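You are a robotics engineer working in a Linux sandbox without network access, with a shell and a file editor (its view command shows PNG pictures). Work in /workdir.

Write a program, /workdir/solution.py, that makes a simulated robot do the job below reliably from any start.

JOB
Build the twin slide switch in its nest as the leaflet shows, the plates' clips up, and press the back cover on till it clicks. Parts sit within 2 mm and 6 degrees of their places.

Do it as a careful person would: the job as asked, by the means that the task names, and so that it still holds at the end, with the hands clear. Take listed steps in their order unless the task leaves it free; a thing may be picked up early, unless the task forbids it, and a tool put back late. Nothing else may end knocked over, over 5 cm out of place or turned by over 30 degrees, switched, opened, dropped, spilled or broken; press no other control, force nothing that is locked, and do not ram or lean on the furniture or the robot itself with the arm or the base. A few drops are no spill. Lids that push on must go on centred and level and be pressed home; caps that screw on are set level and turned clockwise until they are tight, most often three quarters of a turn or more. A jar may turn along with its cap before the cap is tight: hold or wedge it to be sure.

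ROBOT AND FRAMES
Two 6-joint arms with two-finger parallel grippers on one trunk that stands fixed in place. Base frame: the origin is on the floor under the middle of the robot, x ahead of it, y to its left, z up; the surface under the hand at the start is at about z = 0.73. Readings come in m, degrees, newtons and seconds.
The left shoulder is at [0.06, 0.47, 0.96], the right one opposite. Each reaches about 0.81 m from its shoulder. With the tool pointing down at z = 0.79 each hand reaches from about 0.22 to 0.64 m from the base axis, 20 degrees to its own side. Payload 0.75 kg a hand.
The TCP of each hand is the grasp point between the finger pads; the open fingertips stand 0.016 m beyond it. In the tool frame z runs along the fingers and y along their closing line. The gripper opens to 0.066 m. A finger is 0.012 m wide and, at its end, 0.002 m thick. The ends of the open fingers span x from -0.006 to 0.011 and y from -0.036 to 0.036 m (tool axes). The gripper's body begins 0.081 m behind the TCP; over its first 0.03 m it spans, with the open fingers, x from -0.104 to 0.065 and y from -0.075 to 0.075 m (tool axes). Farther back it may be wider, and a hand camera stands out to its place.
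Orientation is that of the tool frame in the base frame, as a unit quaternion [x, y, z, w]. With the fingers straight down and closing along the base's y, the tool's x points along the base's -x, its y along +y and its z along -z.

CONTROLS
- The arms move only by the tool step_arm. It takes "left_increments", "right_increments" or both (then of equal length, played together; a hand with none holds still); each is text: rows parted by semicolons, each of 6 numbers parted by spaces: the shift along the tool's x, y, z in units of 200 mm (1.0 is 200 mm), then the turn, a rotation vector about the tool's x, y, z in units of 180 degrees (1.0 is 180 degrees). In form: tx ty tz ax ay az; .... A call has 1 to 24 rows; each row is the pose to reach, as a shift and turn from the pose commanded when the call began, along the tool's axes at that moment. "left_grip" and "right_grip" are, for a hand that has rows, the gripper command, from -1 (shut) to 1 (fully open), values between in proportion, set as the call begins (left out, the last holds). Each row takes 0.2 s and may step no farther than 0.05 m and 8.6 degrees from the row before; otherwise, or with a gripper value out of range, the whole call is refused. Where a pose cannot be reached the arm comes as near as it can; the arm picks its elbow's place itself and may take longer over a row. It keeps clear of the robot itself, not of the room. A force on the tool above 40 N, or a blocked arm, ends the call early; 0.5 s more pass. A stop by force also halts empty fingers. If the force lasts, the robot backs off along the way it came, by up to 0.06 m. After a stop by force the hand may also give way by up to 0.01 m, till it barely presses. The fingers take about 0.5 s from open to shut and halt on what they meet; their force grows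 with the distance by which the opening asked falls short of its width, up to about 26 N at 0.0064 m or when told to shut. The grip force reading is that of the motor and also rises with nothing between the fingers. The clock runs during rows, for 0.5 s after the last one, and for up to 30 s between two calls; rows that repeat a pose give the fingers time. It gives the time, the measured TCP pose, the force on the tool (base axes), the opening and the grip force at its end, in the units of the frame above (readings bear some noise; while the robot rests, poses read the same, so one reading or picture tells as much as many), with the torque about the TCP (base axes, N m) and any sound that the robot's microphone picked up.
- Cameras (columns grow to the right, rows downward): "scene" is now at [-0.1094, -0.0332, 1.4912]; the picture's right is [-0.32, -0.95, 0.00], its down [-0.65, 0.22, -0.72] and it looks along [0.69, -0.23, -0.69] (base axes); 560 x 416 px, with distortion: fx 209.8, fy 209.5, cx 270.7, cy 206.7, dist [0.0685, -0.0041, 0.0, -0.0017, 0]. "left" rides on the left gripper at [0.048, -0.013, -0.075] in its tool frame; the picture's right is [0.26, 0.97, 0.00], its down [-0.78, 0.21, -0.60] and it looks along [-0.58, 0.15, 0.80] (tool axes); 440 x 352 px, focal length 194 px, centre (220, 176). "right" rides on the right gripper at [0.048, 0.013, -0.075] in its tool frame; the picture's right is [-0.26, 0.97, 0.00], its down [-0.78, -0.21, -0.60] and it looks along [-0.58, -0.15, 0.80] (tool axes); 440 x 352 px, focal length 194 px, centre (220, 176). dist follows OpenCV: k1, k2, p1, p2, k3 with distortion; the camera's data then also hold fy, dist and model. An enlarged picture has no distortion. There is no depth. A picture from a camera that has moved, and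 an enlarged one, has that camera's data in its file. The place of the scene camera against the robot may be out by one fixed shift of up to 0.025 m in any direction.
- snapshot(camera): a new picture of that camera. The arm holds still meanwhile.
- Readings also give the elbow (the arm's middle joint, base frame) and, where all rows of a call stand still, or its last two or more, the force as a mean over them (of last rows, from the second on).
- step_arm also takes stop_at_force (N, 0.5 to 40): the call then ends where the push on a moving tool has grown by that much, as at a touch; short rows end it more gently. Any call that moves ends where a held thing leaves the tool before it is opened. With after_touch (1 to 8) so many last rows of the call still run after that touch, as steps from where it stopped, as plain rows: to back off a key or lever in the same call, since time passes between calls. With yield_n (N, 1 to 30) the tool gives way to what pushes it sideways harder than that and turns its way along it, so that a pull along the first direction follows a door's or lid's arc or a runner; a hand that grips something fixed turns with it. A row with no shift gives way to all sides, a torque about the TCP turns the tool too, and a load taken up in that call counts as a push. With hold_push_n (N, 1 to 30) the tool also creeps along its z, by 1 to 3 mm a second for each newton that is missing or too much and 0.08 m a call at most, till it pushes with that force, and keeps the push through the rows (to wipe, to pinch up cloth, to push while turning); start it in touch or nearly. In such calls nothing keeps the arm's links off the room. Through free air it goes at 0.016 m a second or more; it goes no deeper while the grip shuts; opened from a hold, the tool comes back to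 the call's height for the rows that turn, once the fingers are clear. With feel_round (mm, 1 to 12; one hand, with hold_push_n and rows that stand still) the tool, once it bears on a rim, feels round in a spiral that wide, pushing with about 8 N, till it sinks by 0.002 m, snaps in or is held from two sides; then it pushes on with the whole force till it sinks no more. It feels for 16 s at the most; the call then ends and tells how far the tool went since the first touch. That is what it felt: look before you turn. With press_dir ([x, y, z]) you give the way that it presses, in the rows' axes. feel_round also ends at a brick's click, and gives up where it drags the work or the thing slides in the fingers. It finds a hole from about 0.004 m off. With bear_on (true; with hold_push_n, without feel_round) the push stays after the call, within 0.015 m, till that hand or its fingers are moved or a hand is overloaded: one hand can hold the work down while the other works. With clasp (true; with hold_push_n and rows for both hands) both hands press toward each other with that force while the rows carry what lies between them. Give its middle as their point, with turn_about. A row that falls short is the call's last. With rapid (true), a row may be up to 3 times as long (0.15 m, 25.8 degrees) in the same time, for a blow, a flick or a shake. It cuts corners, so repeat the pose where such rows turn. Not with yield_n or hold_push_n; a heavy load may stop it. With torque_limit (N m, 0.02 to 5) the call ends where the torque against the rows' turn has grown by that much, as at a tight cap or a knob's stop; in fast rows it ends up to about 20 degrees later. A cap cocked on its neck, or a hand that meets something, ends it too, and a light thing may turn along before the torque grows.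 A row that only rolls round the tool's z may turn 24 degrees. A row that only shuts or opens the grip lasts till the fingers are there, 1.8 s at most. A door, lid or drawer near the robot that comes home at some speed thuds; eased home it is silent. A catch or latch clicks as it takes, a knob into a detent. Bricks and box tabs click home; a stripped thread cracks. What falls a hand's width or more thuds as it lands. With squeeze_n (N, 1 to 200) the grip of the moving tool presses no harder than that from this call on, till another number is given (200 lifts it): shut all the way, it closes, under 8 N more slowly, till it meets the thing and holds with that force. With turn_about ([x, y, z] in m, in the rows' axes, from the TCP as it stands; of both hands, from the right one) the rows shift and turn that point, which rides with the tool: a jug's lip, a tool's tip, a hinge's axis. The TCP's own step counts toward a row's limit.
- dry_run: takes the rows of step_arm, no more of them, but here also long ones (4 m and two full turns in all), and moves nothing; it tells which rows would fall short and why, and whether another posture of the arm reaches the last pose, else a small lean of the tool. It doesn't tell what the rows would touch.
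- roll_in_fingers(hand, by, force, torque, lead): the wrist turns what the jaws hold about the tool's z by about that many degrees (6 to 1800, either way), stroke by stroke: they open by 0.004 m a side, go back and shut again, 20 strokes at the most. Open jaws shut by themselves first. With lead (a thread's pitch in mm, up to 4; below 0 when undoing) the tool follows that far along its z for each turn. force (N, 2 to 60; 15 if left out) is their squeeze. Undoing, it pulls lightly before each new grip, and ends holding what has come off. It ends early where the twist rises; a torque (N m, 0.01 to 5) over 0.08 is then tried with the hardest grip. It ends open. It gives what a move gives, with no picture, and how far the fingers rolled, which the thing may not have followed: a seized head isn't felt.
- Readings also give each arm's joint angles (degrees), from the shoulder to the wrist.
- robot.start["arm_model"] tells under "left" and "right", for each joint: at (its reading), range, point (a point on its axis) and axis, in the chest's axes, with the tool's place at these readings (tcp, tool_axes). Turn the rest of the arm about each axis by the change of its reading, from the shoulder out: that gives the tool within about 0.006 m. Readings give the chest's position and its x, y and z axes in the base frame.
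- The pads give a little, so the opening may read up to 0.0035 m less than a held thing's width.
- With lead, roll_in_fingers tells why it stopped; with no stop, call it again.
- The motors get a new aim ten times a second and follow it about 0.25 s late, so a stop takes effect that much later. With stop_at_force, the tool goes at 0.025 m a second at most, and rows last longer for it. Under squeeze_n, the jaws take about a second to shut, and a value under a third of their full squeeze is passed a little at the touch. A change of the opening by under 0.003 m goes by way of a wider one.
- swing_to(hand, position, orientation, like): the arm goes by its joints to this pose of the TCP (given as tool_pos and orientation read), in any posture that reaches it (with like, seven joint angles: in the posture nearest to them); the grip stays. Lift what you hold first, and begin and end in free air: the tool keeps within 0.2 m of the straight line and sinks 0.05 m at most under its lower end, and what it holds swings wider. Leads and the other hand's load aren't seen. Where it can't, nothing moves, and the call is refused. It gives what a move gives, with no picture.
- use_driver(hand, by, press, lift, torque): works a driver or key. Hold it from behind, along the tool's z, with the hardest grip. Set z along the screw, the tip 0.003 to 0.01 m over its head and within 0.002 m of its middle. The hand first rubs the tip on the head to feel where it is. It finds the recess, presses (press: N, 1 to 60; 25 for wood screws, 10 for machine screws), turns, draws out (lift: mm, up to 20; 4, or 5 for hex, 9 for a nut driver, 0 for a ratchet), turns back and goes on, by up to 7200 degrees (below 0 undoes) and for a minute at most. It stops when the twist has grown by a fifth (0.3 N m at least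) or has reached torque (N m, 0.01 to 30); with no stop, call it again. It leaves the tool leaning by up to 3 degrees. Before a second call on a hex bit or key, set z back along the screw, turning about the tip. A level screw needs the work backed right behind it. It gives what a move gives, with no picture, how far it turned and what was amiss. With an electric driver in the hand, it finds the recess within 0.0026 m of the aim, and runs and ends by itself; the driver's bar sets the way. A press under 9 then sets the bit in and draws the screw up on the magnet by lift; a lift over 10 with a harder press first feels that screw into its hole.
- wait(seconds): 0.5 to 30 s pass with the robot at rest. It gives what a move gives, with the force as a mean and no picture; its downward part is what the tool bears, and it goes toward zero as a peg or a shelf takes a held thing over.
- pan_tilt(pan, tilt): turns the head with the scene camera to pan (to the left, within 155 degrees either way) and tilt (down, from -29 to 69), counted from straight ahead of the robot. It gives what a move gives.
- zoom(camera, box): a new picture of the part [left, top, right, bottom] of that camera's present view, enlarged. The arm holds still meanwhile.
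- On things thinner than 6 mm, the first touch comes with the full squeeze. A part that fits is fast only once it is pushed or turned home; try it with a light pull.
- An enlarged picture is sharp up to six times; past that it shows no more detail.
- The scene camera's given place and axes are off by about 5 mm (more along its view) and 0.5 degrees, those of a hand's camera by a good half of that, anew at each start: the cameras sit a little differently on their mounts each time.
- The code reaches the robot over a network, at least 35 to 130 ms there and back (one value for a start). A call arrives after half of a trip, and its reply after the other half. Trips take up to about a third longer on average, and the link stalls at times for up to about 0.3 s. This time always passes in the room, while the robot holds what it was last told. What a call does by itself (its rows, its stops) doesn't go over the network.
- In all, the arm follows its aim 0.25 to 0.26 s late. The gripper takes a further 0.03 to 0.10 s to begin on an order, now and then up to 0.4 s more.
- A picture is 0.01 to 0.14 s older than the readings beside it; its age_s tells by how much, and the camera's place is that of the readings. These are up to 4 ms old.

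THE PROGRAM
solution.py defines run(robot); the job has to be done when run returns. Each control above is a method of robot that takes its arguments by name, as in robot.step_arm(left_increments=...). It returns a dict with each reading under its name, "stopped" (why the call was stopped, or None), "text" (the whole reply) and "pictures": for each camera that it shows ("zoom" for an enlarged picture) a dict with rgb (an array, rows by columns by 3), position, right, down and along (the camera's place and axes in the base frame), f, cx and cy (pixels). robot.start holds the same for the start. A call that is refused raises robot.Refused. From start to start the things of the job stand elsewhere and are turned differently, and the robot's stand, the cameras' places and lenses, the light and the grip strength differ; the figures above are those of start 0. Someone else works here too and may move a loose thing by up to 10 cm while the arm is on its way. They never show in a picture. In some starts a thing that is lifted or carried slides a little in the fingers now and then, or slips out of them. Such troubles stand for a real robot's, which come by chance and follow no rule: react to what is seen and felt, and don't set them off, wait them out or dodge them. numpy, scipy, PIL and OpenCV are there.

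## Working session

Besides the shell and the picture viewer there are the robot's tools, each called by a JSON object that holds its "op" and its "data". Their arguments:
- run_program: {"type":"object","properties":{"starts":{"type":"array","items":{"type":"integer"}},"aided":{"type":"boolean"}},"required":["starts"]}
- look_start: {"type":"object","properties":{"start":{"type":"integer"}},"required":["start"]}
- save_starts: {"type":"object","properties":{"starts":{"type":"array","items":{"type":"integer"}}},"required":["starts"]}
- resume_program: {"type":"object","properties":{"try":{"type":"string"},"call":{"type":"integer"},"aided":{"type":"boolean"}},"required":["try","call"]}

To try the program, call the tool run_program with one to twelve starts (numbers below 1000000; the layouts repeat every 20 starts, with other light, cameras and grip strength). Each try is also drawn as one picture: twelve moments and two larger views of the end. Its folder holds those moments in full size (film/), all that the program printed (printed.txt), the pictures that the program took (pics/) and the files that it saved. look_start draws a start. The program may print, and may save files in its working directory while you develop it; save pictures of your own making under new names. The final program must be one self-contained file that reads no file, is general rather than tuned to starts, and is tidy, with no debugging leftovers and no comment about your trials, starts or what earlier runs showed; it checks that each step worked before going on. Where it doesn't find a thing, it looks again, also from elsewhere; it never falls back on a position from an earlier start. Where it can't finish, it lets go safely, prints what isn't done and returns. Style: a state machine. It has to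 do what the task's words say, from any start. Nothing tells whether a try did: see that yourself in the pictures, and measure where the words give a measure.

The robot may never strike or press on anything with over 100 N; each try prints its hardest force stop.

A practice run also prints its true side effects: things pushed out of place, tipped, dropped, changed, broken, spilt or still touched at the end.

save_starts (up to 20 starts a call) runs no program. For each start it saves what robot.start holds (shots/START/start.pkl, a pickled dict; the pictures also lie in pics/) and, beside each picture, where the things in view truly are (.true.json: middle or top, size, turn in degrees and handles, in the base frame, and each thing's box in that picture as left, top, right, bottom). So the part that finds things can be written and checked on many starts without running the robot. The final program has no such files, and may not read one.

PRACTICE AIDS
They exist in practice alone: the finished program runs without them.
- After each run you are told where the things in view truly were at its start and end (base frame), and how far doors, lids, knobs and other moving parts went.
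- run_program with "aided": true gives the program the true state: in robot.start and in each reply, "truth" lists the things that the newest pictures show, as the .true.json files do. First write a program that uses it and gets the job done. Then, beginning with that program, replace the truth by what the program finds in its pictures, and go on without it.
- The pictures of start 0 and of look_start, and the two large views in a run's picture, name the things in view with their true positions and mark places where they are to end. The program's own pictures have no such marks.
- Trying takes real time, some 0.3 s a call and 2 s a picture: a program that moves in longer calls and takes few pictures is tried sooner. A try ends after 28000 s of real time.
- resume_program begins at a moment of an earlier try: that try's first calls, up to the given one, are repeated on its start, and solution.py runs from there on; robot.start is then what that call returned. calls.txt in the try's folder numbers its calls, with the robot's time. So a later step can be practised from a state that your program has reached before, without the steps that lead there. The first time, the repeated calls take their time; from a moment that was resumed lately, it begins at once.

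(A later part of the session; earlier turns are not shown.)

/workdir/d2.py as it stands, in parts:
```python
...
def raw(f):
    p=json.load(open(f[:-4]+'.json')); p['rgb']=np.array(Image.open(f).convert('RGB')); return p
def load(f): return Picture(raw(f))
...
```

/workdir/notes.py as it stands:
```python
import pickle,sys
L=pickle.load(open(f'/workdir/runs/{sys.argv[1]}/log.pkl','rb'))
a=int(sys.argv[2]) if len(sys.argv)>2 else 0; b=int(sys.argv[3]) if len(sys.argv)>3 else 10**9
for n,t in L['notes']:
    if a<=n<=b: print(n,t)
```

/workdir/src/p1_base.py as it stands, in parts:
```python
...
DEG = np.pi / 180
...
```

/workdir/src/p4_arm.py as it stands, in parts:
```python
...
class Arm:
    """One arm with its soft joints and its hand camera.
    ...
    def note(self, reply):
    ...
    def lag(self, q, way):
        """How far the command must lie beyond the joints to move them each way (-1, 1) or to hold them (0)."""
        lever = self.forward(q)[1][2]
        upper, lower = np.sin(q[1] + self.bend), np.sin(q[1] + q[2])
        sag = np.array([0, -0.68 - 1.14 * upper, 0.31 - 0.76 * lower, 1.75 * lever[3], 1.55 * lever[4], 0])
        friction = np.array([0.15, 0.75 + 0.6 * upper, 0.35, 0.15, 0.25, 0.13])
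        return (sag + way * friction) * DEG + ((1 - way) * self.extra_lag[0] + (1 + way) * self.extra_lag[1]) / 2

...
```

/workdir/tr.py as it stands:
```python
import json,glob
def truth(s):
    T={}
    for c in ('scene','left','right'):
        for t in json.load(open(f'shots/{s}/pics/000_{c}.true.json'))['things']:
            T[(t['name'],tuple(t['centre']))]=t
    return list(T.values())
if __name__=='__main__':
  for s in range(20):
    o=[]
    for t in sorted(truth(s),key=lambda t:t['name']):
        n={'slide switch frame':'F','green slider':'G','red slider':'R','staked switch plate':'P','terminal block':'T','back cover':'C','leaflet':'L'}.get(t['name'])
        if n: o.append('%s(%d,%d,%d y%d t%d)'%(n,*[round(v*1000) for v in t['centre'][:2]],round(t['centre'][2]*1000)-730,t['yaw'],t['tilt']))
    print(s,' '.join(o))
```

```bash
cd /workdir && python3 notes.py 017_start2
```

```text
6 left [ -40.61   51.02   48.56  -19.82   65.6  -124.72] 0.6865834990994795
8 go [ 2.2   1.    2.9  -0.17 -0.28  0.23]
9 line [-0.3   0.8   0.4   0.08  0.22 -0.13]
12 nudge 3 [-0.6   0.7  -0.3   0.26  0.2  -0.21] [[0.4, 0.1, 0.4], [0.2, 0.1, 0.0], [-0.6, 0.7, -0.3]]
18 nudge 6 [ 0.71 -0.39 -1.68  0.08 -0.06  0.1 ] [[-1.0, 0.1, -1.5], [1.0, -0.6, 2.6], [-0.8, -0.4, 1.5], [-1.4, 0.6, -3.7], [0.0, 0.6, -2.7], [0.7, -0.4, -1.7]]
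24 nudge 6 [ 1.33 -0.    0.15 -0.06 -0.16  0.39] [[0.9, 0.1, 1.8], [0.9, -0.3, 1.2], [-1.3, 0.8, -2.6], [-0.3, -0.4, 0.1], [1.3, -0.0, 0.2], [1.3, -0.0, 0.2]]
24 lag [ 0.    0.06  0.19  0.27  0.4   0.03  0.02  0.27 -0.33 -0.18  0.31 -0.14]
25 up [ 1.5  -0.4   2.8  -0.09 -0.36  0.24]
26 line [ 1.8  -0.8   2.9  -0.25 -0.36  0.24]
32 nudge 6 [-0.2   0.4  -0.1   0.    0.21  0.2 ] [[0.4, -0.4, 0.4], [-0.7, 0.3, -0.2], [0.9, -0.3, 0.1], [-0.3, 0.6, -0.3], [-0.3, 0.4, -0.1], [-0.2, 0.4, -0.1]]
38 nudge 6 [-0.4   0.17 -0.12  0.08 -0.03  0.25] [[0.5, -1.0, 1.9], [1.0, -0.2, 1.0], [1.0, -0.3, 0.5], [-1.1, 1.0, -2.2], [-0.5, 0.5, -0.5], [-0.4, 0.2, -0.1]]
44 nudge 6 [ 0.05  0.72 -0.02 -0.11 -0.09  0.09] [[-1.1, -0.2, -0.1], [0.9, -0.5, -0.5], [0.4, -0.3, 0.9], [0.5, -0.6, 0.9], [-0.5, 0.3, 0.2], [0.0, 0.7, -0.0]]
44 lag [ 0.    0.05  0.45  0.08  0.09 -0.11  0.02  0.09 -0.36 -0.16  0.5  -0.13]
45 up [ 2.4  -2.4   1.7  -0.25 -0.55  0.12]
46 line [-1.6   0.   -0.6   0.08  0.19 -0.29]
49 nudge 3 [ 0.2  -0.2  -0.4  -0.08 -0.25 -0.03] [[0.7, -0.4, 0.0], [0.2, 0.0, -0.4], [0.2, -0.2, -0.4]]
53 nudge 4 [ 0.36  0.37 -0.5  -0.17 -0.32  0.07] [[1.9, -1.0, 1.2], [-0.6, 0.1, 0.2], [-0.2, -0.1, 0.0], [0.4, 0.4, -0.5]]
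59 nudge 6 [ 0.44  0.08 -0.62 -0.2  -0.37  0.24] [[0.1, 0.3, -0.2], [0.2, -0.3, 0.5], [-0.7, 0.7, -0.7], [1.0, 0.3, -0.6], [0.5, 0.2, 0.3], [0.4, 0.1, -0.6]]
59 lag [ 0.02 -0.2   0.45  0.09  0.07 -0.12  0.02  0.09 -0.07 -0.05 -0.29 -0.09]
60 up [-1.3   2.   -2.7   0.24  0.38 -0.16]
61 line [-0.1  -0.3   0.2   0.08  0.06 -0.1 ]
66 nudge 5 [-0.2   0.1  -2.    0.16 -0.05 -0.24] [[0.0, -0.4, 0.0], [-0.1, -0.4, -0.1], [-0.5, 1.2, 0.0], [0.0, 0.1, -0.2], [-0.2, 0.1, -2.0]]
72 nudge 6 [ 0.71  0.55  0.65  0.5  -0.   -0.  ] [[-0.8, -0.7, -0.5], [0.3, -0.5, 2.1], [-0.1, 0.7, -2.0], [-0.4, -0.0, 0.2], [0.7, 0.6, 0.7], [0.7, 0.6, 0.7]]
78 nudge 6 [-0.48 -0.15  0.22  0.49  0.48 -0.16] [[0.6, -0.6, 1.0], [-0.7, 0.0, -2.0], [0.8, -0.7, 1.0], [-1.1, 0.5, 0.7], [-0.9, 0.2, -0.2], [-0.5, -0.2, 0.2]]
78 lag [-0.04  0.12  0.19  0.07  0.28  0.06  0.12  0.02 -0.07 -0.15  0.07  0.06]
79 up [ 0.8  -2.7   4.1  -0.17 -0.16  0.03]
81 right [ 40.62  51.03  48.57  19.82  65.58 124.72] 0.6869222848661423
83 go [-1.   -0.6  -1.8  -0.16  0.02 -0.08]
84 line [-0.4   0.5   0.   -0.   -0.14 -0.11]
90 nudge 6 [ 0.4  -0.8  -0.4  -0.4  -0.22 -0.13] [[-1.1, 0.2, 1.6], [1.2, 0.8, 1.7], [0.9, 0.3, -0.1], [-0.6, -0.1, -0.5], [0.3, -0.9, -0.2], [0.4, -0.8, -0.4]]
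96 nudge 6 [-0.48 -0.14 -0.   -0.08  0.41  0.  ] [[-1.1, -0.2, -0.0], [0.5, 0.3, 0.4], [-0.1, -0.2, -2.2], [-0.1, -0.2, -2.1], [-0.6, -0.4, -0.6], [-0.5, -0.1, -0.0]]
102 nudge 6 [ 1.47  1.34  2.17  0.39 -0.12 -0.43] [[-0.8, -0.1, 1.9], [-0.1, -1.3, 0.5], [-0.9, -1.2, -3.1], [0.1, 0.9, -0.8], [1.0, 1.3, 2.7], [1.5, 1.3, 2.2]]
102 lag [ 0.04 -0.02  0.3  -0.04  0.2   0.    0.06 -0.04  0.    0.04  0.05  0.21]
103 up [ 0.9   0.7   2.3   0.24 -0.1   0.06]
104 line [ 0.7  -0.1  -1.7  -0.08 -0.03 -0.25]
110 nudge 6 [ 1.    0.9   0.9   0.25 -0.15  0.3 ] [[0.1, 0.1, -1.8], [0.1, 0.3, 0.7], [1.0, 0.1, 0.9], [-0.7, -0.7, -0.9], [0.4, 0.7, 0.6], [1.0, 0.9, 0.9]]
115 nudge 5 [-0.62  0.2  -0.06 -0.24  0.45 -0.15] [[0.7, 0.8, 0.7], [0.3, 0.4, 1.3], [0.6, -1.1, -0.4], [-0.2, -0.2, -0.1], [-0.6, 0.2, -0.1]]
121 nudge 6 [-0.47 -0.28  0.41 -0.28  0.48 -0.14] [[0.4, 0.5, 0.9], [0.9, -0.1, 2.3], [-0.4, 0.2, 0.0], [0.5, 1.0, 2.3], [0.4, 0.0, 1.1], [-0.5, -0.3, 0.4]]
121 lag [ 0.05 -0.19  0.27 -0.09  0.22  0.04 -0.01 -0.2   0.   -0.15 -0.47  0.09]
122 up [ 0.3  -0.2   3.1   0.09  0.08  0.02]
123 line [-0.9  -0.5  -5.2  -0.08  0.45 -0.15]
129 nudge 6 [-1.5  -1.   -3.8  -0.34  0.67 -0.02] [[0.3, 0.8, -0.9], [0.6, 1.0, 0.9], [-0.2, -0.5, 1.7], [0.0, 0.2, 0.9], [-1.2, -0.8, -3.2], [-1.5, -1.0, -3.8]]
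135 nudge 6 [-0.18  0.4   2.64  0.16 -0.21  0.2 ] [[-2.0, -1.6, -2.9], [-0.3, -0.3, 0.9], [1.0, 0.2, 1.7], [0.7, -0.4, -2.4], [0.0, 0.4, 2.3], [-0.2, 0.4, 2.6]]
141 nudge 6 [ 0.7  -0.77 -0.67  0.11 -0.26 -0.2 ] [[-1.5, -2.2, -3.1], [-0.9, -0.4, -0.8], [-0.7, -0.3, -0.4], [0.9, 1.3, 0.7], [-0.3, -1.4, -1.6], [0.7, -0.8, -0.7]]
141 lag [ 0.   -0.15  0.27  0.28  0.18  0.27  0.01  0.16  0.03 -0.03 -0.05 -0.05]
142 up [ 0.1   1.   -1.5  -0.   -0.05  0.24]
143 line [ 0.7   0.3  -0.3   0.09 -0.15  0.3 ]
149 nudge 6 [-0.5   0.1   2.8   0.08  0.41  0.  ] [[0.2, -0.6, -0.1], [0.9, -0.1, 0.3], [0.4, -0.3, -0.2], [0.2, -0.4, -0.5], [-0.9, 0.1, 0.5], [-0.5, 0.1, 2.8]]
155 nudge 6 [-0.14 -0.52  1.57 -0.16  0.49  0.02] [[1.0, 0.2, 1.6], [-1.3, 1.0, -1.3], [-0.7, -0.1, 1.2], [0.2, -1.4, -0.7], [0.1, -0.1, 1.1], [-0.1, -0.5, 1.6]]
161 nudge 6 [-1.11  0.96  0.64 -0.11  0.45  0.06] [[1.4, 0.6, 0.6], [-1.4, -0.4, -1.4], [0.4, 0.7, 2.4], [-0.4, -0.5, -0.9], [-1.4, 0.4, -0.2], [-1.1, 1.0, 0.6]]
161 lag [ 0.1  -0.09  0.27  0.18  0.15 -0.    0.04 -0.03  0.03 -0.16 -0.11 -0.05]
162 up [ 0.6  -1.   -3.4  -0.32  0.14  0.11]
```

```bash
cd /workdir && cat > an11.py <<'E'
from d2 import *
L=pickle.load(open(f'runs/{sys.argv[1]}/log.pkl','rb'))
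class R: start=dict(L['calls'][0][2],pictures={s:raw(f'runs/{sys.argv[1]}/pics/000_{s}.png') for s in('left','right')})
side=sys.argv[2]
a=Arm(R,side); t0=0
for n,(name,kw,r) in enumerate(L['calls']):
    if side+'_tool_pos' not in r: continue
    q0=a.q; a.note(r); dt=r['time_s']-t0; t0=r['time_s']
    if int(sys.argv[3])<=n<=int(sys.argv[4]) and name=='swing_to':
        c=np.delete(kw['like'],2)*a.signs
        print(n,'%.1f'%dt,'cmd-q0-sag',c-q0/DEG-a.lag(q0,0)/DEG,'dq',(a.q-q0)/DEG,'cmd-q-sag',c-a.q/DEG-a.lag(q0,0)/DEG)
print(L['calls'][14][2]['text'])
E
python3 an11.py 017_start2 left 9 45;python3 an11.py 017_start2 right 123 162
```

```text
10 0.8 cmd-q0-sag [ 0.2  -1.35 -0.   -0.    0.53  0.  ] dq [ 0.04 -0.03  0.02 -0.05  0.3  -0.04] cmd-q-sag [ 0.17 -1.32 -0.02  0.05  0.23  0.04]
11 0.8 cmd-q0-sag [ 0.01 -1.36 -0.   -0.   -0.01  0.  ] dq [ 0.01 -0.03 -0.    0.   -0.01 -0.  ] cmd-q-sag [-0.   -1.33  0.   -0.   -0.    0.  ]
12 0.8 cmd-q0-sag [ 0.01 -0.02  0.   -0.   -0.01  0.  ] dq [-0.   -0.01  0.01 -0.03 -0.3   0.03] cmd-q-sag [ 0.01 -0.01 -0.01  0.03  0.29 -0.03]
13 0.8 cmd-q0-sag [ 0.01  1.45  0.    0.   -0.3   0.  ] dq [ 0.01  0.01  0.03  0.08 -0.25 -0.02] cmd-q-sag [ 0.    1.44 -0.03 -0.08 -0.05  0.02]
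14 0.8 cmd-q0-sag [ 0.01  1.58  0.   -0.31  0.39  0.37] dq [ 0.    0.48 -0.22 -0.16  0.58  0.22] cmd-q-sag [ 0.    1.1   0.22 -0.15 -0.19  0.15]
15 0.8 cmd-q0-sag [ 0.01 -1.53 -0.43  0.2  -0.16  0.01] dq [ 0.    0.02 -0.26  0.32 -0.13  0.01] cmd-q-sag [ 0.01 -1.55 -0.16 -0.12 -0.03  0.  ]
16 0.8 cmd-q0-sag [ 0.01 -1.68  0.09 -0.39  0.14  0.01] dq [ 0.02 -0.51  0.11 -0.22 -0.11  0.04] cmd-q-sag [-0.01 -1.17 -0.02 -0.17  0.26 -0.04]
17 0.8 cmd-q0-sag [ 0.01  1.47  0.1  -0.28  0.45  0.01] dq [-0.01  0.05  0.1  -0.25  0.16  0.04] cmd-q-sag [ 0.02  1.42 -0.01 -0.03  0.29 -0.03]
18 0.8 cmd-q0-sag [ 0.01  0.09  0.09 -0.08  0.13  0.01] dq [-0.   -0.03  0.17  0.14  0.13 -0.08] cmd-q-sag [ 0.01  0.11 -0.08 -0.22  0.    0.09]
19 0.8 cmd-q0-sag [ 0.01 -1.63  1.49 -0.08 -1.49 -0.94] dq [ 0.   -0.22  1.18 -0.24 -1.43 -0.85] cmd-q-sag [ 0.01 -1.4   0.31  0.17 -0.06 -0.1 ]
20 0.8 cmd-q0-sag [ 0.01 -1.58  0.07  0.1  -0.15  0.03] dq [ 0.01 -0.14  0.15  0.05 -0.04  0.  ] cmd-q-sag [-0.   -1.44 -0.08  0.05 -0.11  0.02]
21 0.7 cmd-q0-sag [ 0.01 -1.54  0.07  0.13 -0.32  0.3 ] dq [-0.02 -0.31 -0.03  0.17 -0.47  0.01] cmd-q-sag [ 0.02 -1.23  0.1  -0.03  0.15  0.29]
22 0.9 cmd-q0-sag [ 0.01  1.6   0.4  -0.07  0.48  0.1 ] dq [ 0.02  0.04  0.38  0.01 -0.09  0.01] cmd-q-sag [-0.01  1.56  0.02 -0.08  0.57  0.09]
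23 0.8 cmd-q0-sag [ 0.01  0.16 -0.07 -0.24  0.36  0.48] dq [-0.02 -0.01  0.06 -0.36  0.23  0.6 ] cmd-q-sag [ 0.03  0.17 -0.13  0.12  0.13 -0.12]
24 0.7 cmd-q0-sag [ 0.01  0.16 -0.07  0.04  0.36 -0.05] dq [0. 0. 0. 0. 0. 0.] cmd-q-sag [ 0.01  0.16 -0.07  0.04  0.36 -0.05]
27 0.8 cmd-q0-sag [ 0.01 -1.44 -0.26  0.1  -0.15 -0.32] dq [ 0.01 -0.06 -0.37  0.19  0.13 -0.53] cmd-q-sag [-0.01 -1.38  0.1  -0.08 -0.27  0.21]
28 0.8 cmd-q0-sag [ 0.01  0.09  0.06  0.05 -0.33  0.26] dq [-0.   -0.03 -0.   -0.01 -0.36  0.26] cmd-q-sag [ 0.01  0.12  0.07  0.06  0.04 -0.  ]
29 0.8 cmd-q0-sag [0.01 0.09 0.06 0.03 0.79 0.1 ] dq [-0.01  0.01 -0.01 -0.07  0.5   0.23] cmd-q-sag [ 0.02  0.08  0.08  0.1   0.29 -0.13]
30 0.8 cmd-q0-sag [ 0.01  0.09  0.06  0.01 -0.23  0.1 ] dq [ 0.01  0.01 -0.01 -0.1  -0.42  0.11] cmd-q-sag [-0.    0.08  0.08  0.11  0.19 -0.01]
31 0.7 cmd-q0-sag [ 0.01  0.09  0.06  0.05  0.47 -0.07] dq [-0.01 -0.    0.03  0.08 -0.    0.04] cmd-q-sag [ 0.02  0.09  0.04 -0.03  0.47 -0.11]
32 0.8 cmd-q0-sag [ 0.01  0.09  0.06  0.03  0.33 -0.05] dq [-0.01 -0.03  0.05 -0.01 -0.03  0.  ] cmd-q-sag [ 0.01  0.11  0.01  0.04  0.36 -0.05]
33 0.8 cmd-q0-sag [ 0.01  1.7   0.06 -0.01  0.6  -0.24] dq [ 0.    0.24  0.08  0.07  0.25 -0.08] cmd-q-sag [ 0.01  1.46 -0.02 -0.08  0.35 -0.17]
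34 0.9 cmd-q0-sag [ 0.01 -1.52  0.06 -0.29 -0.01 -0.26] dq [ 0.   -0.05 -0.   -0.34  0.02 -0.09] cmd-q-sag [ 0.   -1.47  0.07  0.05 -0.02 -0.17]
35 0.7 cmd-q0-sag [ 0.01 -1.56  0.06  0.09 -0.24 -0.09] dq [ 0.   -0.05 -0.01  0.02  0.07 -0.06] cmd-q-sag [ 0.   -1.51  0.07  0.06 -0.31 -0.02]
36 0.8 cmd-q0-sag [ 0.01 -1.55  0.06  0.14 -0.58 -0.09] dq [ 0.02 -0.2  -0.01 -0.07 -0.57  0.2 ] cmd-q-sag [-0.01 -1.35  0.07  0.22 -0.02 -0.28]
37 0.8 cmd-q0-sag [ 0.01  1.59  0.11  0.27  0.58 -0.09] dq [-0.02  0.14  0.    0.1   0.12  0.07] cmd-q-sag [ 0.03  1.45  0.11  0.18  0.46 -0.16]
38 0.8 cmd-q0-sag [ 0.01  0.05  0.11  0.11  0.22 -0.09] dq [ 0.01  0.04 -0.02  0.03  0.08  0.02] cmd-q-sag [-0.    0.01  0.13  0.09  0.14 -0.11]
39 0.8 cmd-q0-sag [-0.3  -1.78  0.67  0.57 -0.59 -0.38] dq [-0.1  -0.35  0.38  0.5  -0.57 -0.14] cmd-q-sag [-0.2  -1.43  0.3   0.08 -0.02 -0.24]
40 0.8 cmd-q0-sag [-0.25 -1.49  0.44 -0.06  0.5  -0.12] dq [-0.1  -0.43  0.76 -0.06 -0.27  0.02] cmd-q-sag [-0.15 -1.06 -0.32  0.01  0.76 -0.14]
41 0.8 cmd-q0-sag [ 0.01  1.52  0.05  0.08 -0.38 -0.12] dq [-0.02  0.14  0.    0.09 -0.27  0.01] cmd-q-sag [ 0.03  1.38  0.05 -0.   -0.11 -0.13]
42 0.9 cmd-q0-sag [ 0.01 -1.2   0.05 -0.   -0.21 -0.12] dq [ 0.02 -0.   -0.01  0.01  0.1  -0.  ] cmd-q-sag [-0.01 -1.2   0.06 -0.01 -0.32 -0.12]
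43 0.7 cmd-q0-sag [ 0.01 -1.26  0.05 -0.07 -0.51 -0.12] dq [-0.02 -0.02 -0.03  0.   -0.35 -0.07] cmd-q-sag [ 0.03 -1.24  0.08 -0.07 -0.16 -0.05]
44 0.8 cmd-q0-sag [ 0.01  0.07  0.05 -0.04  0.3  -0.12] dq [-0.   -0.01  0.02 -0.2   0.03  0.08] cmd-q-sag [ 0.01  0.09  0.03  0.16  0.27 -0.2 ]
time_s: 24.5
left_tool_pos: [0.4894, 0.0199, 0.826]
left_orientation: [0.692, -0.692, 0.145, 0.148]
left_contact_force: [-16.4, 13.6, 1.7]
left_torque: [-0.05, -0.18, 0.09]
left_finger_gap: 0.066
left_finger_force: 0.1
left_joint angles: [40.6, 54.0, 0.0, 51.4, 20.9, 60.5, 122.5]
left_elbow: [0.2704, 0.2892, 1.0875]
right_tool_pos: [0.2204, -0.5513, 1.001]
right_orientation: [-0.002, 1.0, -0.001, -0.001]
right_contact_force: [0.7, -1.0, -1.1]
right_torque: [0.0, -0.1, 0.06]
right_finger_gap: 0.0658
right_finger_force: 0.0
right_joint angles: [-26.7, -33.7, 0.0, 131.7, -0.2, 82.0, -26.9]
right_elbow: [-0.0431, -0.4177, 1.2442]
chest position: [0.0, 0.0, 0.96]
chest axes: [[1.0, 0.0, 0.0], [0.0, 1.0, 0.0], [0.0, 0.0, 1.0]]
head pan, tilt: [-6.8, 52.3]
124 0.9 cmd-q0-sag [ 0.02  1.51  0.51  0.11 -0.2   0.07] dq [-0.02  0.1   0.59  0.08 -0.32 -0.08] cmd-q-sag [ 0.04  1.41 -0.08  0.03  0.13  0.15]
125 0.7 cmd-q0-sag [ 0.02  1.52 -0.02  0.24 -0.16  0.07] dq [ 0.    0.17  0.    0.   -0.01  0.02] cmd-q-sag [ 0.02  1.35 -0.02  0.24 -0.15  0.04]
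126 0.8 cmd-q0-sag [ 0.02 -0.07 -0.02  0.49 -0.5   0.07] dq [-0.01  0.15  0.    0.38 -0.54 -0.02] cmd-q-sag [ 0.03 -0.21 -0.02  0.11  0.04  0.09]
127 0.8 cmd-q0-sag [ 0.02 -1.67 -0.02 -0.38  0.04  0.07] dq [ 0.02 -0.05 -0.15 -0.28  0.38  0.09] cmd-q-sag [ 0.01 -1.63  0.13 -0.1  -0.34 -0.02]
128 0.9 cmd-q0-sag [ 0.02 -1.71 -0.02  0.15 -0.32  0.07] dq [ 0.01 -0.24 -0.27 -0.05  0.05 -0.03] cmd-q-sag [ 0.01 -1.47  0.25  0.2  -0.37  0.09]
129 0.8 cmd-q0-sag [ 0.02 -0.06 -0.02  0.05 -0.16  0.07] dq [-0.01 -0.04 -0.02  0.05 -0.05 -0.16] cmd-q-sag [ 0.03 -0.02  0.    0.   -0.11  0.22]
130 0.8 cmd-q0-sag [0.24 1.59 0.17 0.32 0.   0.43] dq [ 0.08  0.1  -0.02  0.27 -0.09 -0.03] cmd-q-sag [0.16 1.49 0.19 0.05 0.09 0.46]
131 0.8 cmd-q0-sag [ 0.03  1.64  0.32 -0.18  0.41  0.67] dq [ 0.06  0.1   0.42 -0.16 -0.03  0.47] cmd-q-sag [-0.02  1.53 -0.1  -0.02  0.44  0.19]
132 0.8 cmd-q0-sag [ 0.03 -1.57 -0.09  0.01  0.41 -0.34] dq [ 0.02  0.08 -0.07 -0.01  0.43 -0.44] cmd-q-sag [ 0.01 -1.65 -0.02  0.02 -0.02  0.1 ]
133 0.8 cmd-q0-sag [ 0.03 -1.8  -0.09  0.01 -0.15  0.4 ] dq [ 0.02 -0.39  0.   -0.02  0.06  0.32] cmd-q-sag [ 0.01 -1.41 -0.1   0.03 -0.2   0.08]
134 0.8 cmd-q0-sag [-0.14  1.76 -0.09 -0.09 -0.43  0.09] dq [-0.06  0.46 -0.02 -0.07 -0.27  0.16] cmd-q-sag [-0.08  1.3  -0.07 -0.02 -0.16 -0.07]
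135 0.8 cmd-q0-sag [ 0.04 -0.05 -0.09  0.01 -0.09  0.09] dq [ 0.01  0.07 -0.09 -0.07  0.02  0.07] cmd-q-sag [ 0.04 -0.13 -0.    0.09 -0.12  0.02]
136 0.9 cmd-q0-sag [ 0.04 -2.19  0.81  0.22 -1.07 -1.15] dq [ 0.01 -0.75  0.38  0.39 -0.96 -1.15] cmd-q-sag [ 0.03 -1.44  0.43 -0.17 -0.11  0.  ]
137 0.8 cmd-q0-sag [ 0.04  1.34  0.56 -0.31  0.21 -0.08] dq [ 0.03 -0.07  0.45 -0.43 -0.13  0.14] cmd-q-sag [ 0.01  1.41  0.1   0.12  0.34 -0.22]
138 0.7 cmd-q0-sag [ 0.04  1.47  0.01 -0.11  0.52 -0.39] dq [-0.01  0.02  0.03  0.04  0.02 -0.35] cmd-q-sag [ 0.05  1.45 -0.02 -0.15  0.51 -0.04]
139 0.9 cmd-q0-sag [ 0.04 -0.    0.15 -0.09  0.65  0.02] dq [ 0.01  0.03  0.01 -0.25  0.62  0.29] cmd-q-sag [ 0.03 -0.03  0.15  0.16  0.03 -0.27]
140 0.8 cmd-q0-sag [-0.14 -1.55  0.38  0.68 -0.77 -0.35] dq [ 0.01 -0.11  0.    0.56 -0.69 -0.49] cmd-q-sag [-0.15 -1.44  0.38  0.12 -0.08  0.14]
141 0.8 cmd-q0-sag [0.01 0.   0.15 0.12 0.06 0.11] dq [-0.03 -0.11  0.39  0.22 -0.09 -0.01] cmd-q-sag [ 0.04  0.11 -0.24 -0.1   0.15  0.12]
144 0.8 cmd-q0-sag [ 0.01  1.49  0.15  0.12 -0.33 -0.16] dq [ 0.01  0.07 -0.04  0.13 -0.27 -0.24] cmd-q-sag [-0.01  1.42  0.19 -0.   -0.06  0.08]
145 0.8 cmd-q0-sag [ 0.01 -0.01  0.15 -0.07  0.25 -0.03] dq [-0.01  0.02 -0.    0.01  0.25 -0.06] cmd-q-sag [ 0.02 -0.03  0.15 -0.09 -0.    0.04]
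146 0.8 cmd-q0-sag [ 0.01 -0.01  0.15 -0.24 -0.28  0.06] dq [ 0.01  0.02 -0.14 -0.09  0.02  0.03] cmd-q-sag [-0.   -0.03  0.29 -0.14 -0.3   0.03]
147 0.8 cmd-q0-sag [ 0.01 -0.01  0.15 -0.31 -0.34  0.06] dq [-0.    0.01 -0.08 -0.02  0.04 -0.02] cmd-q-sag [ 0.01 -0.02  0.23 -0.29 -0.38  0.08]
148 0.8 cmd-q0-sag [ 0.01  1.45  0.15 -0.44 -0.19  0.06] dq [ 0.01 -0.03  0.23 -0.34 -0.48  0.01] cmd-q-sag [-0.01  1.48 -0.08 -0.1   0.29  0.05]
149 0.8 cmd-q0-sag [ 0.01  0.02  0.15  0.01 -0.19  0.06] dq [-0.01  0.22  0.01  0.13 -0.06 -0.2 ] cmd-q-sag [ 0.01 -0.2   0.14 -0.13 -0.13  0.26]
150 0.8 cmd-q0-sag [-0.27 -1.6   0.15  0.21  0.14  0.06] dq [-0.07 -0.03  0.01  0.05  0.28  0.27] cmd-q-sag [-0.2  -1.57  0.14  0.16 -0.14 -0.21]
151 0.8 cmd-q0-sag [-0.23 -1.71  0.15 -0.11 -0.53  0.06] dq [-0.2  -0.26  0.01  0.06 -0.13 -0.3 ] cmd-q-sag [-0.03 -1.45  0.14 -0.17 -0.4   0.36]
152 0.8 cmd-q0-sag [ 0.27  1.62  0.15  0.32 -0.27  0.06] dq [ 0.14  0.21  0.08 -0.02 -0.39  0.14] cmd-q-sag [ 0.13  1.41  0.07  0.35  0.12 -0.08]
153 0.8 cmd-q0-sag [ 0.05 -1.57  0.15  0.42  0.14 -0.07] dq [ 0.04 -0.14 -0.01  0.4   0.08 -0.05] cmd-q-sag [ 0.01 -1.43  0.16  0.02  0.06 -0.02]
154 0.9 cmd-q0-sag [-0.12  1.45  0.15 -0.29  0.29 -0.27] dq [-0.04  0.07  0.13 -0.24  0.01 -0.14] cmd-q-sag [-0.09  1.38  0.02 -0.05  0.29 -0.13]
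155 0.7 cmd-q0-sag [ 0.02 -0.03  0.15 -0.   -0.06 -0.03] dq [ 0.02  0.05  0.03  0.04 -0.2  -0.22] cmd-q-sag [ 0.   -0.08  0.12 -0.04  0.15  0.19]
156 0.8 cmd-q0-sag [-0.28 -1.48  0.15  0.51  0.31 -0.03] dq [-0.12 -0.06  0.08  0.3   0.32 -0.13] cmd-q-sag [-0.16 -1.42  0.07  0.22 -0.02  0.1 ]
157 0.8 cmd-q0-sag [-0.27 -0.02  0.15  0.56 -0.76 -0.03] dq [-0.22 -0.19  0.25  0.68 -0.92 -0.21] cmd-q-sag [-0.05  0.17 -0.1  -0.12  0.17  0.19]
158 0.8 cmd-q0-sag [ 0.2   1.46  0.15 -0.22  0.3  -0.03] dq [ 0.02  0.34 -0.05 -0.06  0.46 -0.  ] cmd-q-sag [ 0.19  1.12  0.2  -0.16 -0.16 -0.03]
159 0.8 cmd-q0-sag [ 0.07 -1.63  0.15  0.01 -0.13 -0.03] dq [ 0.04 -0.26 -0.06  0.01 -0.16 -0.1 ] cmd-q-sag [ 0.02 -1.38  0.21 -0.01  0.03  0.07]
160 0.9 cmd-q0-sag [ 0.07  1.18  0.15 -0.25 -0.01 -0.03] dq [-0.03 -0.08  0.26 -0.27 -0.37  0.05] cmd-q-sag [ 0.1   1.26 -0.11  0.03  0.36 -0.08]
161 0.8 cmd-q0-sag [ 0.07 -0.06  0.15  0.01  0.02 -0.03] dq [ 0.   -0.01  0.12 -0.11  0.01  0.01] cmd-q-sag [ 0.06 -0.05  0.02  0.12  0.02 -0.04]
time_s: 24.5
left_tool_pos: [0.4894, 0.0199, 0.826]
left_orientation: [0.692, -0.692, 0.145, 0.148]
left_contact_force: [-16.4, 13.6, 1.7]
left_torque: [-0.05, -0.18, 0.09]
left_finger_gap: 0.066
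left_finger_force: 0.1
left_joint angles: [40.6, 54.0, 0.0, 51.4, 20.9, 60.5, 122.5]
left_elbow: [0.2704, 0.2892, 1.0875]
right_tool_pos: [0.2204, -0.5513, 1.001]
right_orientation: [-0.002, 1.0, -0.001, -0.001]
right_contact_force: [0.7, -1.0, -1.1]
right_torque: [0.0, -0.1, 0.06]
right_finger_gap: 0.0658
right_finger_force: 0.0
right_joint angles: [-26.7, -33.7, 0.0, 131.7, -0.2, 82.0, -26.9]
right_elbow: [-0.0431, -0.4177, 1.2442]
chest position: [0.0, 0.0, 0.96]
chest axes: [[1.0, 0.0, 0.0], [0.0, 1.0, 0.0], [0.0, 0.0, 1.0]]
head pan, tilt: [-6.8, 52.3]
```

```bash
cd /workdir && cat > an12.py <<'E'
from d2 import *
L=pickle.load(open(f'runs/015_start0/log.pkl','rb'))
class R: start=dict(L[0][2],pictures={s:raw(f'runs/015_start0/pics/000_{s}.png') for s in('left','right')})
side='left'
a=Arm(R,side); t0=0
for n,(name,kw,r) in enumerate(L):
    if side+'_tool_pos' not in r: continue
    q0=a.q; a.note(r); dt=r['time_s']-t0; t0=r['time_s']
    if name=='swing_to' and 'like' in kw:
        c=np.delete(kw['like'],2)*a.signs
        print(n,'%.1f'%dt,'c',c,'dq',(a.q-q0)/DEG,'cmd-q-sag',c-a.q/DEG-a.lag(q0,0)/DEG)
print(R.start['arm_model']['left'])
E
python3 an12.py
```

```text
6 0.9 c [ -42.48   47.28   53.23  -17.7    65.31 -127.04] dq [0.32 0.7  0.18 0.81 0.97 0.85] cmd-q-sag [0.14 1.18 0.75 0.28 0.15 0.  ]
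8 0.8 c [ -42.48   47.28   53.23  -17.7    65.31 -127.04] dq [0.31 1.09 0.72 0.62 0.55 0.48] cmd-q-sag [0.19 1.28 0.46 0.08 0.36 0.31]
10 0.9 c [ -42.48   47.28   53.23  -17.7    65.31 -127.04] dq [0.41 0.3  1.24 0.3  0.15 0.91] cmd-q-sag [0.09 1.28 0.44 0.37 0.27 0.07]
12 0.9 c [ -42.48   47.28   53.23  -17.7    65.31 -127.04] dq [0.15 0.57 1.25 0.66 0.26 1.07] cmd-q-sag [ 0.16  1.28  0.54  0.28  0.2  -0.14]
14 0.8 c [ -42.48   47.28   53.23  -17.7    65.31 -127.04] dq [0.26 0.67 0.8  0.71 0.51 0.63] cmd-q-sag [0.28 1.44 0.28 0.12 0.5  0.1 ]
16 0.9 c [ -42.48   47.28   53.23  -17.7    65.31 -127.04] dq [0.11 0.82 0.01 0.99 0.84 0.1 ] cmd-q-sag [0.24 1.29 0.56 0.04 0.28 0.18]
18 0.8 c [ -43.4    47.33   53.15  -18.58   65.59 -126.34] dq [0.27 0.81 1.16 0.87 0.54 0.88] cmd-q-sag [0.18 1.32 0.48 0.2  0.37 0.  ]
20 0.9 c [ -43.18   47.92   53.6   -17.13   64.69 -126.44] dq [0.23 0.99 0.59 1.   1.06 1.02] cmd-q-sag [0.19 1.17 0.57 0.12 0.21 0.05]
22 0.9 c [ -42.93   46.29   53.52  -17.26   65.98 -127.48] dq [0.22 0.83 1.78 0.91 0.28 0.79] cmd-q-sag [0.22 1.25 0.65 0.12 0.13 0.16]
24 0.9 c [ -41.69   47.12   53.41  -18.66   65.65 -126.2 ] dq [0.51 1.7  0.67 0.72 1.15 0.48] cmd-q-sag [0.18 1.1  0.66 0.03 0.06 0.33]
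26 0.8 c [ -41.81   46.4    53.88  -18.38   65.06 -127.41] dq [0.38 0.97 0.81 0.7  0.24 0.7 ] cmd-q-sag [0.18 1.45 0.09 0.2  0.69 0.11]
28 0.9 c [ -43.26   47.54   52.99  -17.25   65.61 -127.18] dq [0.38 1.72 0.32 0.86 0.9  0.64] cmd-q-sag [ 0.22  1.17  0.75 -0.01  0.2   0.4 ]
30 0.8 c [ -41.48   46.76   52.74  -18.56   64.82 -126.52] dq [0.17 0.69 1.46 0.93 0.38 0.94] cmd-q-sag [0.21 1.39 0.29 0.02 0.44 0.1 ]
32 0.9 c [ -42.3    47.96   53.68  -17.97   65.2  -127.31] dq [0.2  0.53 1.71 0.66 0.41 0.68] cmd-q-sag [0.12 1.18 0.64 0.37 0.19 0.14]
61 0.8 c [ -42.6    47.65   52.54  -17.93   64.35 -127.88] dq [ 0.02  0.04 -0.01 -0.04  0.02  0.01] cmd-q-sag [0.12 1.1  0.38 0.08 0.1  0.04]
62 0.8 c [ -42.58   47.65   52.54  -17.93   64.35 -127.88] dq [-0.01  0.02 -0.01 -0.   -0.01 -0.  ] cmd-q-sag [0.15 1.08 0.39 0.08 0.11 0.04]
63 0.8 c [ -42.56   47.65   52.54  -17.93   64.35 -127.88] dq [0.   0.   0.03 0.   0.01 0.  ] cmd-q-sag [0.17 1.08 0.36 0.08 0.11 0.04]
64 0.8 c [ -42.54   47.65   52.54  -17.93   64.35 -127.88] dq [ 0.07  0.05 -0.02 -0.02  0.04  0.09] cmd-q-sag [ 0.12  1.03  0.38  0.1   0.07 -0.05]
65 0.8 c [ -42.52   47.65   52.54  -17.93   64.35 -127.88] dq [ 0.01  0.03 -0.03  0.    0.04 -0.  ] cmd-q-sag [ 0.13  1.    0.41  0.09  0.03 -0.05]
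66 0.8 c [ -42.5    47.65   52.54  -17.93   64.35 -127.88] dq [ 0.01  0.01  0.02 -0.   -0.   -0.03] cmd-q-sag [ 0.14  0.99  0.39  0.1   0.03 -0.02]
67 0.8 c [ -42.48   47.65   52.54  -17.93   64.35 -127.88] dq [ 0.02 -0.03  0.05 -0.05  0.03  0.02] cmd-q-sag [ 0.15  1.02  0.34  0.14 -0.01 -0.04]
68 0.8 c [ -42.46   47.65   52.54  -17.93   64.35 -127.88] dq [ 0.06 -0.01  0.05 -0.   -0.03  0.12] cmd-q-sag [ 0.11  1.03  0.28  0.15  0.03 -0.16]
69 0.8 c [ -42.44   47.65   52.54  -17.93   64.35 -127.88] dq [ 0.01  0.03  0.02 -0.02 -0.01 -0.02] cmd-q-sag [ 0.12  1.    0.27  0.16  0.04 -0.14]
70 0.8 c [ -42.42   47.65   52.54  -17.93   64.35 -127.88] dq [ 0.1   0.05 -0.05 -0.01  0.    0.09] cmd-q-sag [ 0.03  0.95  0.32  0.17  0.04 -0.23]
71 0.7 c [ -42.4    47.65   52.54  -17.93   64.35 -127.88] dq [0.01 0.   0.01 0.   0.   0.  ] cmd-q-sag [ 0.05  0.95  0.3   0.17  0.03 -0.23]
72 0.8 c [ -42.38   47.65   52.54  -17.93   64.35 -127.88] dq [ 0.01  0.01  0.    0.   -0.    0.01] cmd-q-sag [ 0.06  0.94  0.3   0.17  0.04 -0.24]
73 0.8 c [ -42.36   47.65   52.54  -17.93   64.35 -127.88] dq [ 0.01  0.01 -0.01  0.    0.02  0.  ] cmd-q-sag [ 0.07  0.93  0.31  0.17  0.01 -0.24]
74 0.8 c [ -42.34   47.65   52.54  -17.93   64.35 -127.88] dq [-0.    0.01  0.    0.   -0.01  0.  ] cmd-q-sag [ 0.09  0.92  0.31  0.17  0.02 -0.24]
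75 0.8 c [ -42.32   47.65   52.54  -17.93   64.35 -127.88] dq [ 0.03  0.02 -0.02 -0.01  0.04 -0.03] cmd-q-sag [ 0.08  0.91  0.33  0.18 -0.02 -0.22]
76 0.8 c [ -42.3    47.65   52.54  -17.93   64.35 -127.88] dq [ 0.01 -0.01  0.04  0.01 -0.15 -0.08] cmd-q-sag [ 0.1   0.92  0.29  0.17  0.13 -0.14]
77 0.8 c [ -42.28   47.65   52.54  -17.93   64.35 -127.88] dq [-0.    0.03  0.    0.   -0.02  0.  ] cmd-q-sag [ 0.12  0.89  0.29  0.17  0.14 -0.14]
78 0.7 c [ -42.26   47.65   52.54  -17.93   64.35 -127.88] dq [ 0.02 -0.03  0.09  0.   -0.08  0.02] cmd-q-sag [ 0.12  0.92  0.19  0.16  0.22 -0.16]
79 0.8 c [ -42.24   47.65   52.54  -17.93   64.35 -127.88] dq [ 0.    0.03  0.02  0.04  0.   -0.04] cmd-q-sag [ 0.14  0.88  0.18  0.12  0.22 -0.12]
80 0.8 c [ -42.22   47.65   52.54  -17.93   64.35 -127.88] dq [ 0.01  0.02  0.01  0.   -0.01  0.01] cmd-q-sag [ 0.15  0.86  0.16  0.12  0.23 -0.13]
81 0.8 c [ -42.22   47.65   52.54  -17.93   64.4  -127.88] dq [ 0.01 -0.    0.06 -0.07 -0.03  0.02] cmd-q-sag [ 0.15  0.86  0.1   0.19  0.31 -0.15]
82 0.8 c [ -42.22   47.65   52.54  -17.93   64.45 -127.88] dq [ 0.01  0.01  0.01  0.   -0.    0.01] cmd-q-sag [ 0.14  0.85  0.08  0.19  0.36 -0.15]
83 0.9 c [ -42.22   47.65   52.54  -17.93   64.5  -127.88] dq [ 0.01  0.01  0.01  0.   -0.    0.01] cmd-q-sag [ 0.13  0.84  0.07  0.18  0.41 -0.16]
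84 0.8 c [ -42.22   47.65   52.54  -17.93   64.55 -127.88] dq [ 0.01 -0.01  0.29  0.05 -0.09 -0.02] cmd-q-sag [ 0.13  0.85 -0.22  0.13  0.55 -0.14]
85 0.8 c [ -42.22   47.65   52.54  -17.93   64.6  -127.88] dq [ 0.02  0.03 -0.03 -0.05  0.05  0.  ] cmd-q-sag [ 0.11  0.83 -0.19  0.18  0.55 -0.14]
86 0.8 c [ -42.22   47.65   52.54  -17.93   64.65 -127.88] dq [ 0.01 -0.   -0.    0.    0.    0.01] cmd-q-sag [ 0.09  0.83 -0.19  0.18  0.6  -0.15]
87 0.8 c [ -42.22   47.65   52.54  -17.93   64.7  -127.88] dq [ 0.    0.01  0.01 -0.02 -0.01 -0.03] cmd-q-sag [ 0.09  0.82 -0.2   0.19  0.66 -0.12]
88 0.8 c [ -42.22   47.65   52.54  -17.93   64.75 -127.88] dq [ 0.01 -0.    0.05  0.01  0.02  0.01] cmd-q-sag [ 0.08  0.82 -0.25  0.18  0.69 -0.13]
89 0.7 c [ -42.22   47.65   52.54  -17.93   64.8  -127.88] dq [-0.03 -0.    0.06  0.05 -0.05 -0.01] cmd-q-sag [ 0.11  0.82 -0.31  0.13  0.79 -0.12]
90 0.8 c [ -42.22   47.65   52.54  -17.93   64.85 -127.88] dq [ 0.01  0.02  0.   -0.04  0.04  0.04] cmd-q-sag [ 0.09  0.8  -0.32  0.17  0.8  -0.16]
91 0.8 c [ -42.22   47.65   52.54  -17.93   64.9  -127.88] dq [ 0.01 -0.01  0.02  0.    0.01  0.01] cmd-q-sag [ 0.08  0.81 -0.34  0.17  0.84 -0.17]
92 0.8 c [ -42.22   47.65   52.54  -17.93   64.95 -127.88] dq [0.   0.   0.03 0.   0.01 0.  ] cmd-q-sag [ 0.08  0.81 -0.37  0.16  0.88 -0.17]
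93 0.8 c [ -42.22   47.65   52.54  -17.93   65.   -127.88] dq [ 0.03 -0.05  0.09  0.   -0.    0.02] cmd-q-sag [ 0.05  0.86 -0.45  0.16  0.93 -0.19]
94 0.8 c [ -42.22   47.65   52.54  -17.93   65.05 -127.88] dq [ 0.    0.03 -0.03  0.    0.07 -0.01] cmd-q-sag [ 0.05  0.82 -0.42  0.16  0.91 -0.18]
95 0.8 c [ -42.22   47.65   52.54  -17.93   65.1  -127.88] dq [ 0.01 -0.01  0.05 -0.02  0.01 -0.06] cmd-q-sag [ 0.04  0.83 -0.47  0.17  0.95 -0.12]
96 0.8 c [ -42.22   47.65   52.54  -17.93   65.15 -127.88] dq [-0.01  0.05 -0.2   0.01  0.8  -0.09] cmd-q-sag [ 0.04  0.78 -0.27  0.17  0.2  -0.03]
97 0.8 c [ -42.22   47.65   52.54  -17.93   65.2  -127.88] dq [ 0.   -0.   -0.05  0.06  0.11  0.05] cmd-q-sag [ 0.04  0.78 -0.22  0.11  0.14 -0.08]
98 0.9 c [ -42.22   47.65   52.54  -17.93   65.25 -127.88] dq [0. 0. 0. 0. 0. 0.] cmd-q-sag [ 0.04  0.78 -0.22  0.11  0.19 -0.08]
99 0.8 c [ -42.22   47.65   52.54  -17.93   65.3  -127.88] dq [-0.    0.01  0.    0.   -0.01  0.  ] cmd-q-sag [ 0.04  0.77 -0.22  0.11  0.25 -0.08]
100 0.8 c [ -42.22   47.65   52.54  -17.93   65.35 -127.88] dq [ 0.01  0.01 -0.02  0.    0.15 -0.01] cmd-q-sag [ 0.03  0.76 -0.19  0.1   0.14 -0.08]
101 0.8 c [ -42.22   47.69   52.54  -17.93   65.35 -127.88] dq [-0.   -0.01 -0.04  0.    0.12 -0.01] cmd-q-sag [ 0.04  0.81 -0.15  0.1   0.02 -0.07]
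102 0.8 c [ -42.22   47.73   52.54  -17.93   65.35 -127.88] dq [ 0.01 -0.   -0.01  0.   -0.    0.  ] cmd-q-sag [ 0.03  0.85 -0.14  0.1   0.02 -0.07]
103 0.8 c [ -42.22   47.77   52.54  -17.93   65.35 -127.88] dq [ 0.    0.02 -0.04 -0.    0.01 -0.  ] cmd-q-sag [ 0.03  0.88 -0.09  0.1   0.02 -0.06]
104 0.8 c [ -42.22   47.81   52.54  -17.93   65.35 -127.88] dq [ 0.01  0.03 -0.05  0.    0.03 -0.  ] cmd-q-sag [ 0.02  0.89 -0.04  0.1  -0.01 -0.06]
105 0.8 c [ -42.22   47.85   52.54  -17.93   65.35 -127.88] dq [ 0.01 -0.   -0.01  0.   -0.    0.  ] cmd-q-sag [ 0.02  0.93 -0.03  0.1  -0.01 -0.06]
106 0.8 c [ -42.22   47.89   52.54  -17.93   65.35 -127.88] dq [0. 0. 0. 0. 0. 0.] cmd-q-sag [ 0.02  0.97 -0.03  0.1  -0.01 -0.06]
107 0.8 c [ -42.22   47.93   52.54  -17.93   65.35 -127.88] dq [ 0.01  0.01  0.01  0.   -0.    0.01] cmd-q-sag [ 0.01  1.   -0.04  0.09 -0.01 -0.07]
108 0.8 c [ -42.22   47.97   52.54  -17.93   65.35 -127.88] dq [-0.   -0.    0.04 -0.   -0.05  0.01] cmd-q-sag [ 0.01  1.04 -0.08  0.1   0.04 -0.07]
109 0.7 c [ -42.22   48.01   52.54  -17.93   65.35 -127.88] dq [ 0.   -0.    0.03  0.   -0.06  0.  ] cmd-q-sag [ 0.01  1.08 -0.11  0.1   0.09 -0.08]
110 0.8 c [ -42.22   48.05   52.54  -17.93   65.35 -127.88] dq [-0.02  0.01  0.03  0.04 -0.11 -0.  ] cmd-q-sag [ 0.03  1.12 -0.14  0.05  0.2  -0.08]
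111 0.8 c [ -42.22   48.09   52.54  -17.93   65.35 -127.88] dq [ 0.02  0.02 -0.02 -0.05  0.02 -0.04] cmd-q-sag [ 0.02  1.13 -0.12  0.1   0.18 -0.04]
112 0.8 c [ -42.22   48.13   52.54  -17.93   65.35 -127.88] dq [-0.    0.01  0.    0.   -0.01  0.  ] cmd-q-sag [ 0.02  1.16 -0.12  0.1   0.19 -0.04]
113 0.8 c [ -42.22   48.17   52.54  -17.93   65.35 -127.88] dq [0.01 0.   0.01 0.   0.   0.  ] cmd-q-sag [ 0.01  1.2  -0.13  0.1   0.18 -0.05]
114 0.8 c [ -42.22   48.21   52.54  -17.93   65.35 -127.88] dq [ 0.    0.03 -0.02 -0.    0.01  0.  ] cmd-q-sag [ 0.01  1.21 -0.11  0.1   0.18 -0.05]
115 0.8 c [ -42.22   48.25   52.54  -17.93   65.35 -127.88] dq [ 0.04  0.02 -0.01  0.01 -0.01  0.02] cmd-q-sag [-0.03  1.24 -0.1   0.09  0.18 -0.07]
116 0.8 c [ -42.22   48.29   52.54  -17.93   65.35 -127.88] dq [0.01 0.   0.01 0.   0.   0.  ] cmd-q-sag [-0.04  1.28 -0.12  0.09  0.18 -0.07]
117 0.7 c [ -42.22   48.33   52.54  -17.93   65.35 -127.88] dq [-0.02  0.03  0.23 -0.02 -0.11  0.07] cmd-q-sag [-0.02  1.29 -0.35  0.11  0.29 -0.15]
118 0.8 c [ -42.22   48.37   52.54  -17.93   65.35 -127.88] dq [ 0.    0.06 -0.07  0.    0.1  -0.  ] cmd-q-sag [-0.02  1.27 -0.28  0.1   0.19 -0.15]
119 0.8 c [ -42.22   48.41   52.54  -17.93   65.35 -127.88] dq [-0.01  0.15 -0.06  0.05 -0.02 -0.01] cmd-q-sag [-0.01  1.15 -0.22  0.05  0.2  -0.13]
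120 0.8 c [ -42.22   48.45   52.54  -17.93   65.35 -127.88] dq [0. 0. 0. 0. 0. 0.] cmd-q-sag [-0.01  1.19 -0.22  0.05  0.2  -0.13]
{'at': [50.84, 11.69, 0.0, 84.04, 0.0, 85.01, 50.8], 'range': [[-175.0, 175.0], [-104.0, 70.0], [0.0, 0.0], [2.0, 178.0], [-175.0, 175.0], [-105.0, 126.0], [-175.0, 175.0]], 'point': [[0.06, 0.47, -0.048], [0.06, 0.47, 0.0], [0.06, 0.47, 0.0], [0.1352, 0.3776, 0.2817], [0.2609, 0.2234, 0.2617], [0.3237, 0.1462, 0.2517], [0.3229, 0.1473, 0.147]], 'axis': [[0.0, 0.0, -1.0], [0.7754, 0.6315, 0.0], [0.0, 0.0, 0.0], [0.7754, 0.6315, 0.0], [-0.6284, 0.7715, 0.1], [0.7753, 0.6315, -0.0001], [0.0082, -0.01, 0.9999]], 'slides': [False, False, False, False, False, False, False], 'tcp': [0.3222, 0.1482, 0.052], 'tool_axes': [[-1.0, -0.0003, 0.0074], [-0.0002, 1.0, 0.01], [-0.0074, 0.01, -0.9999]]}
```

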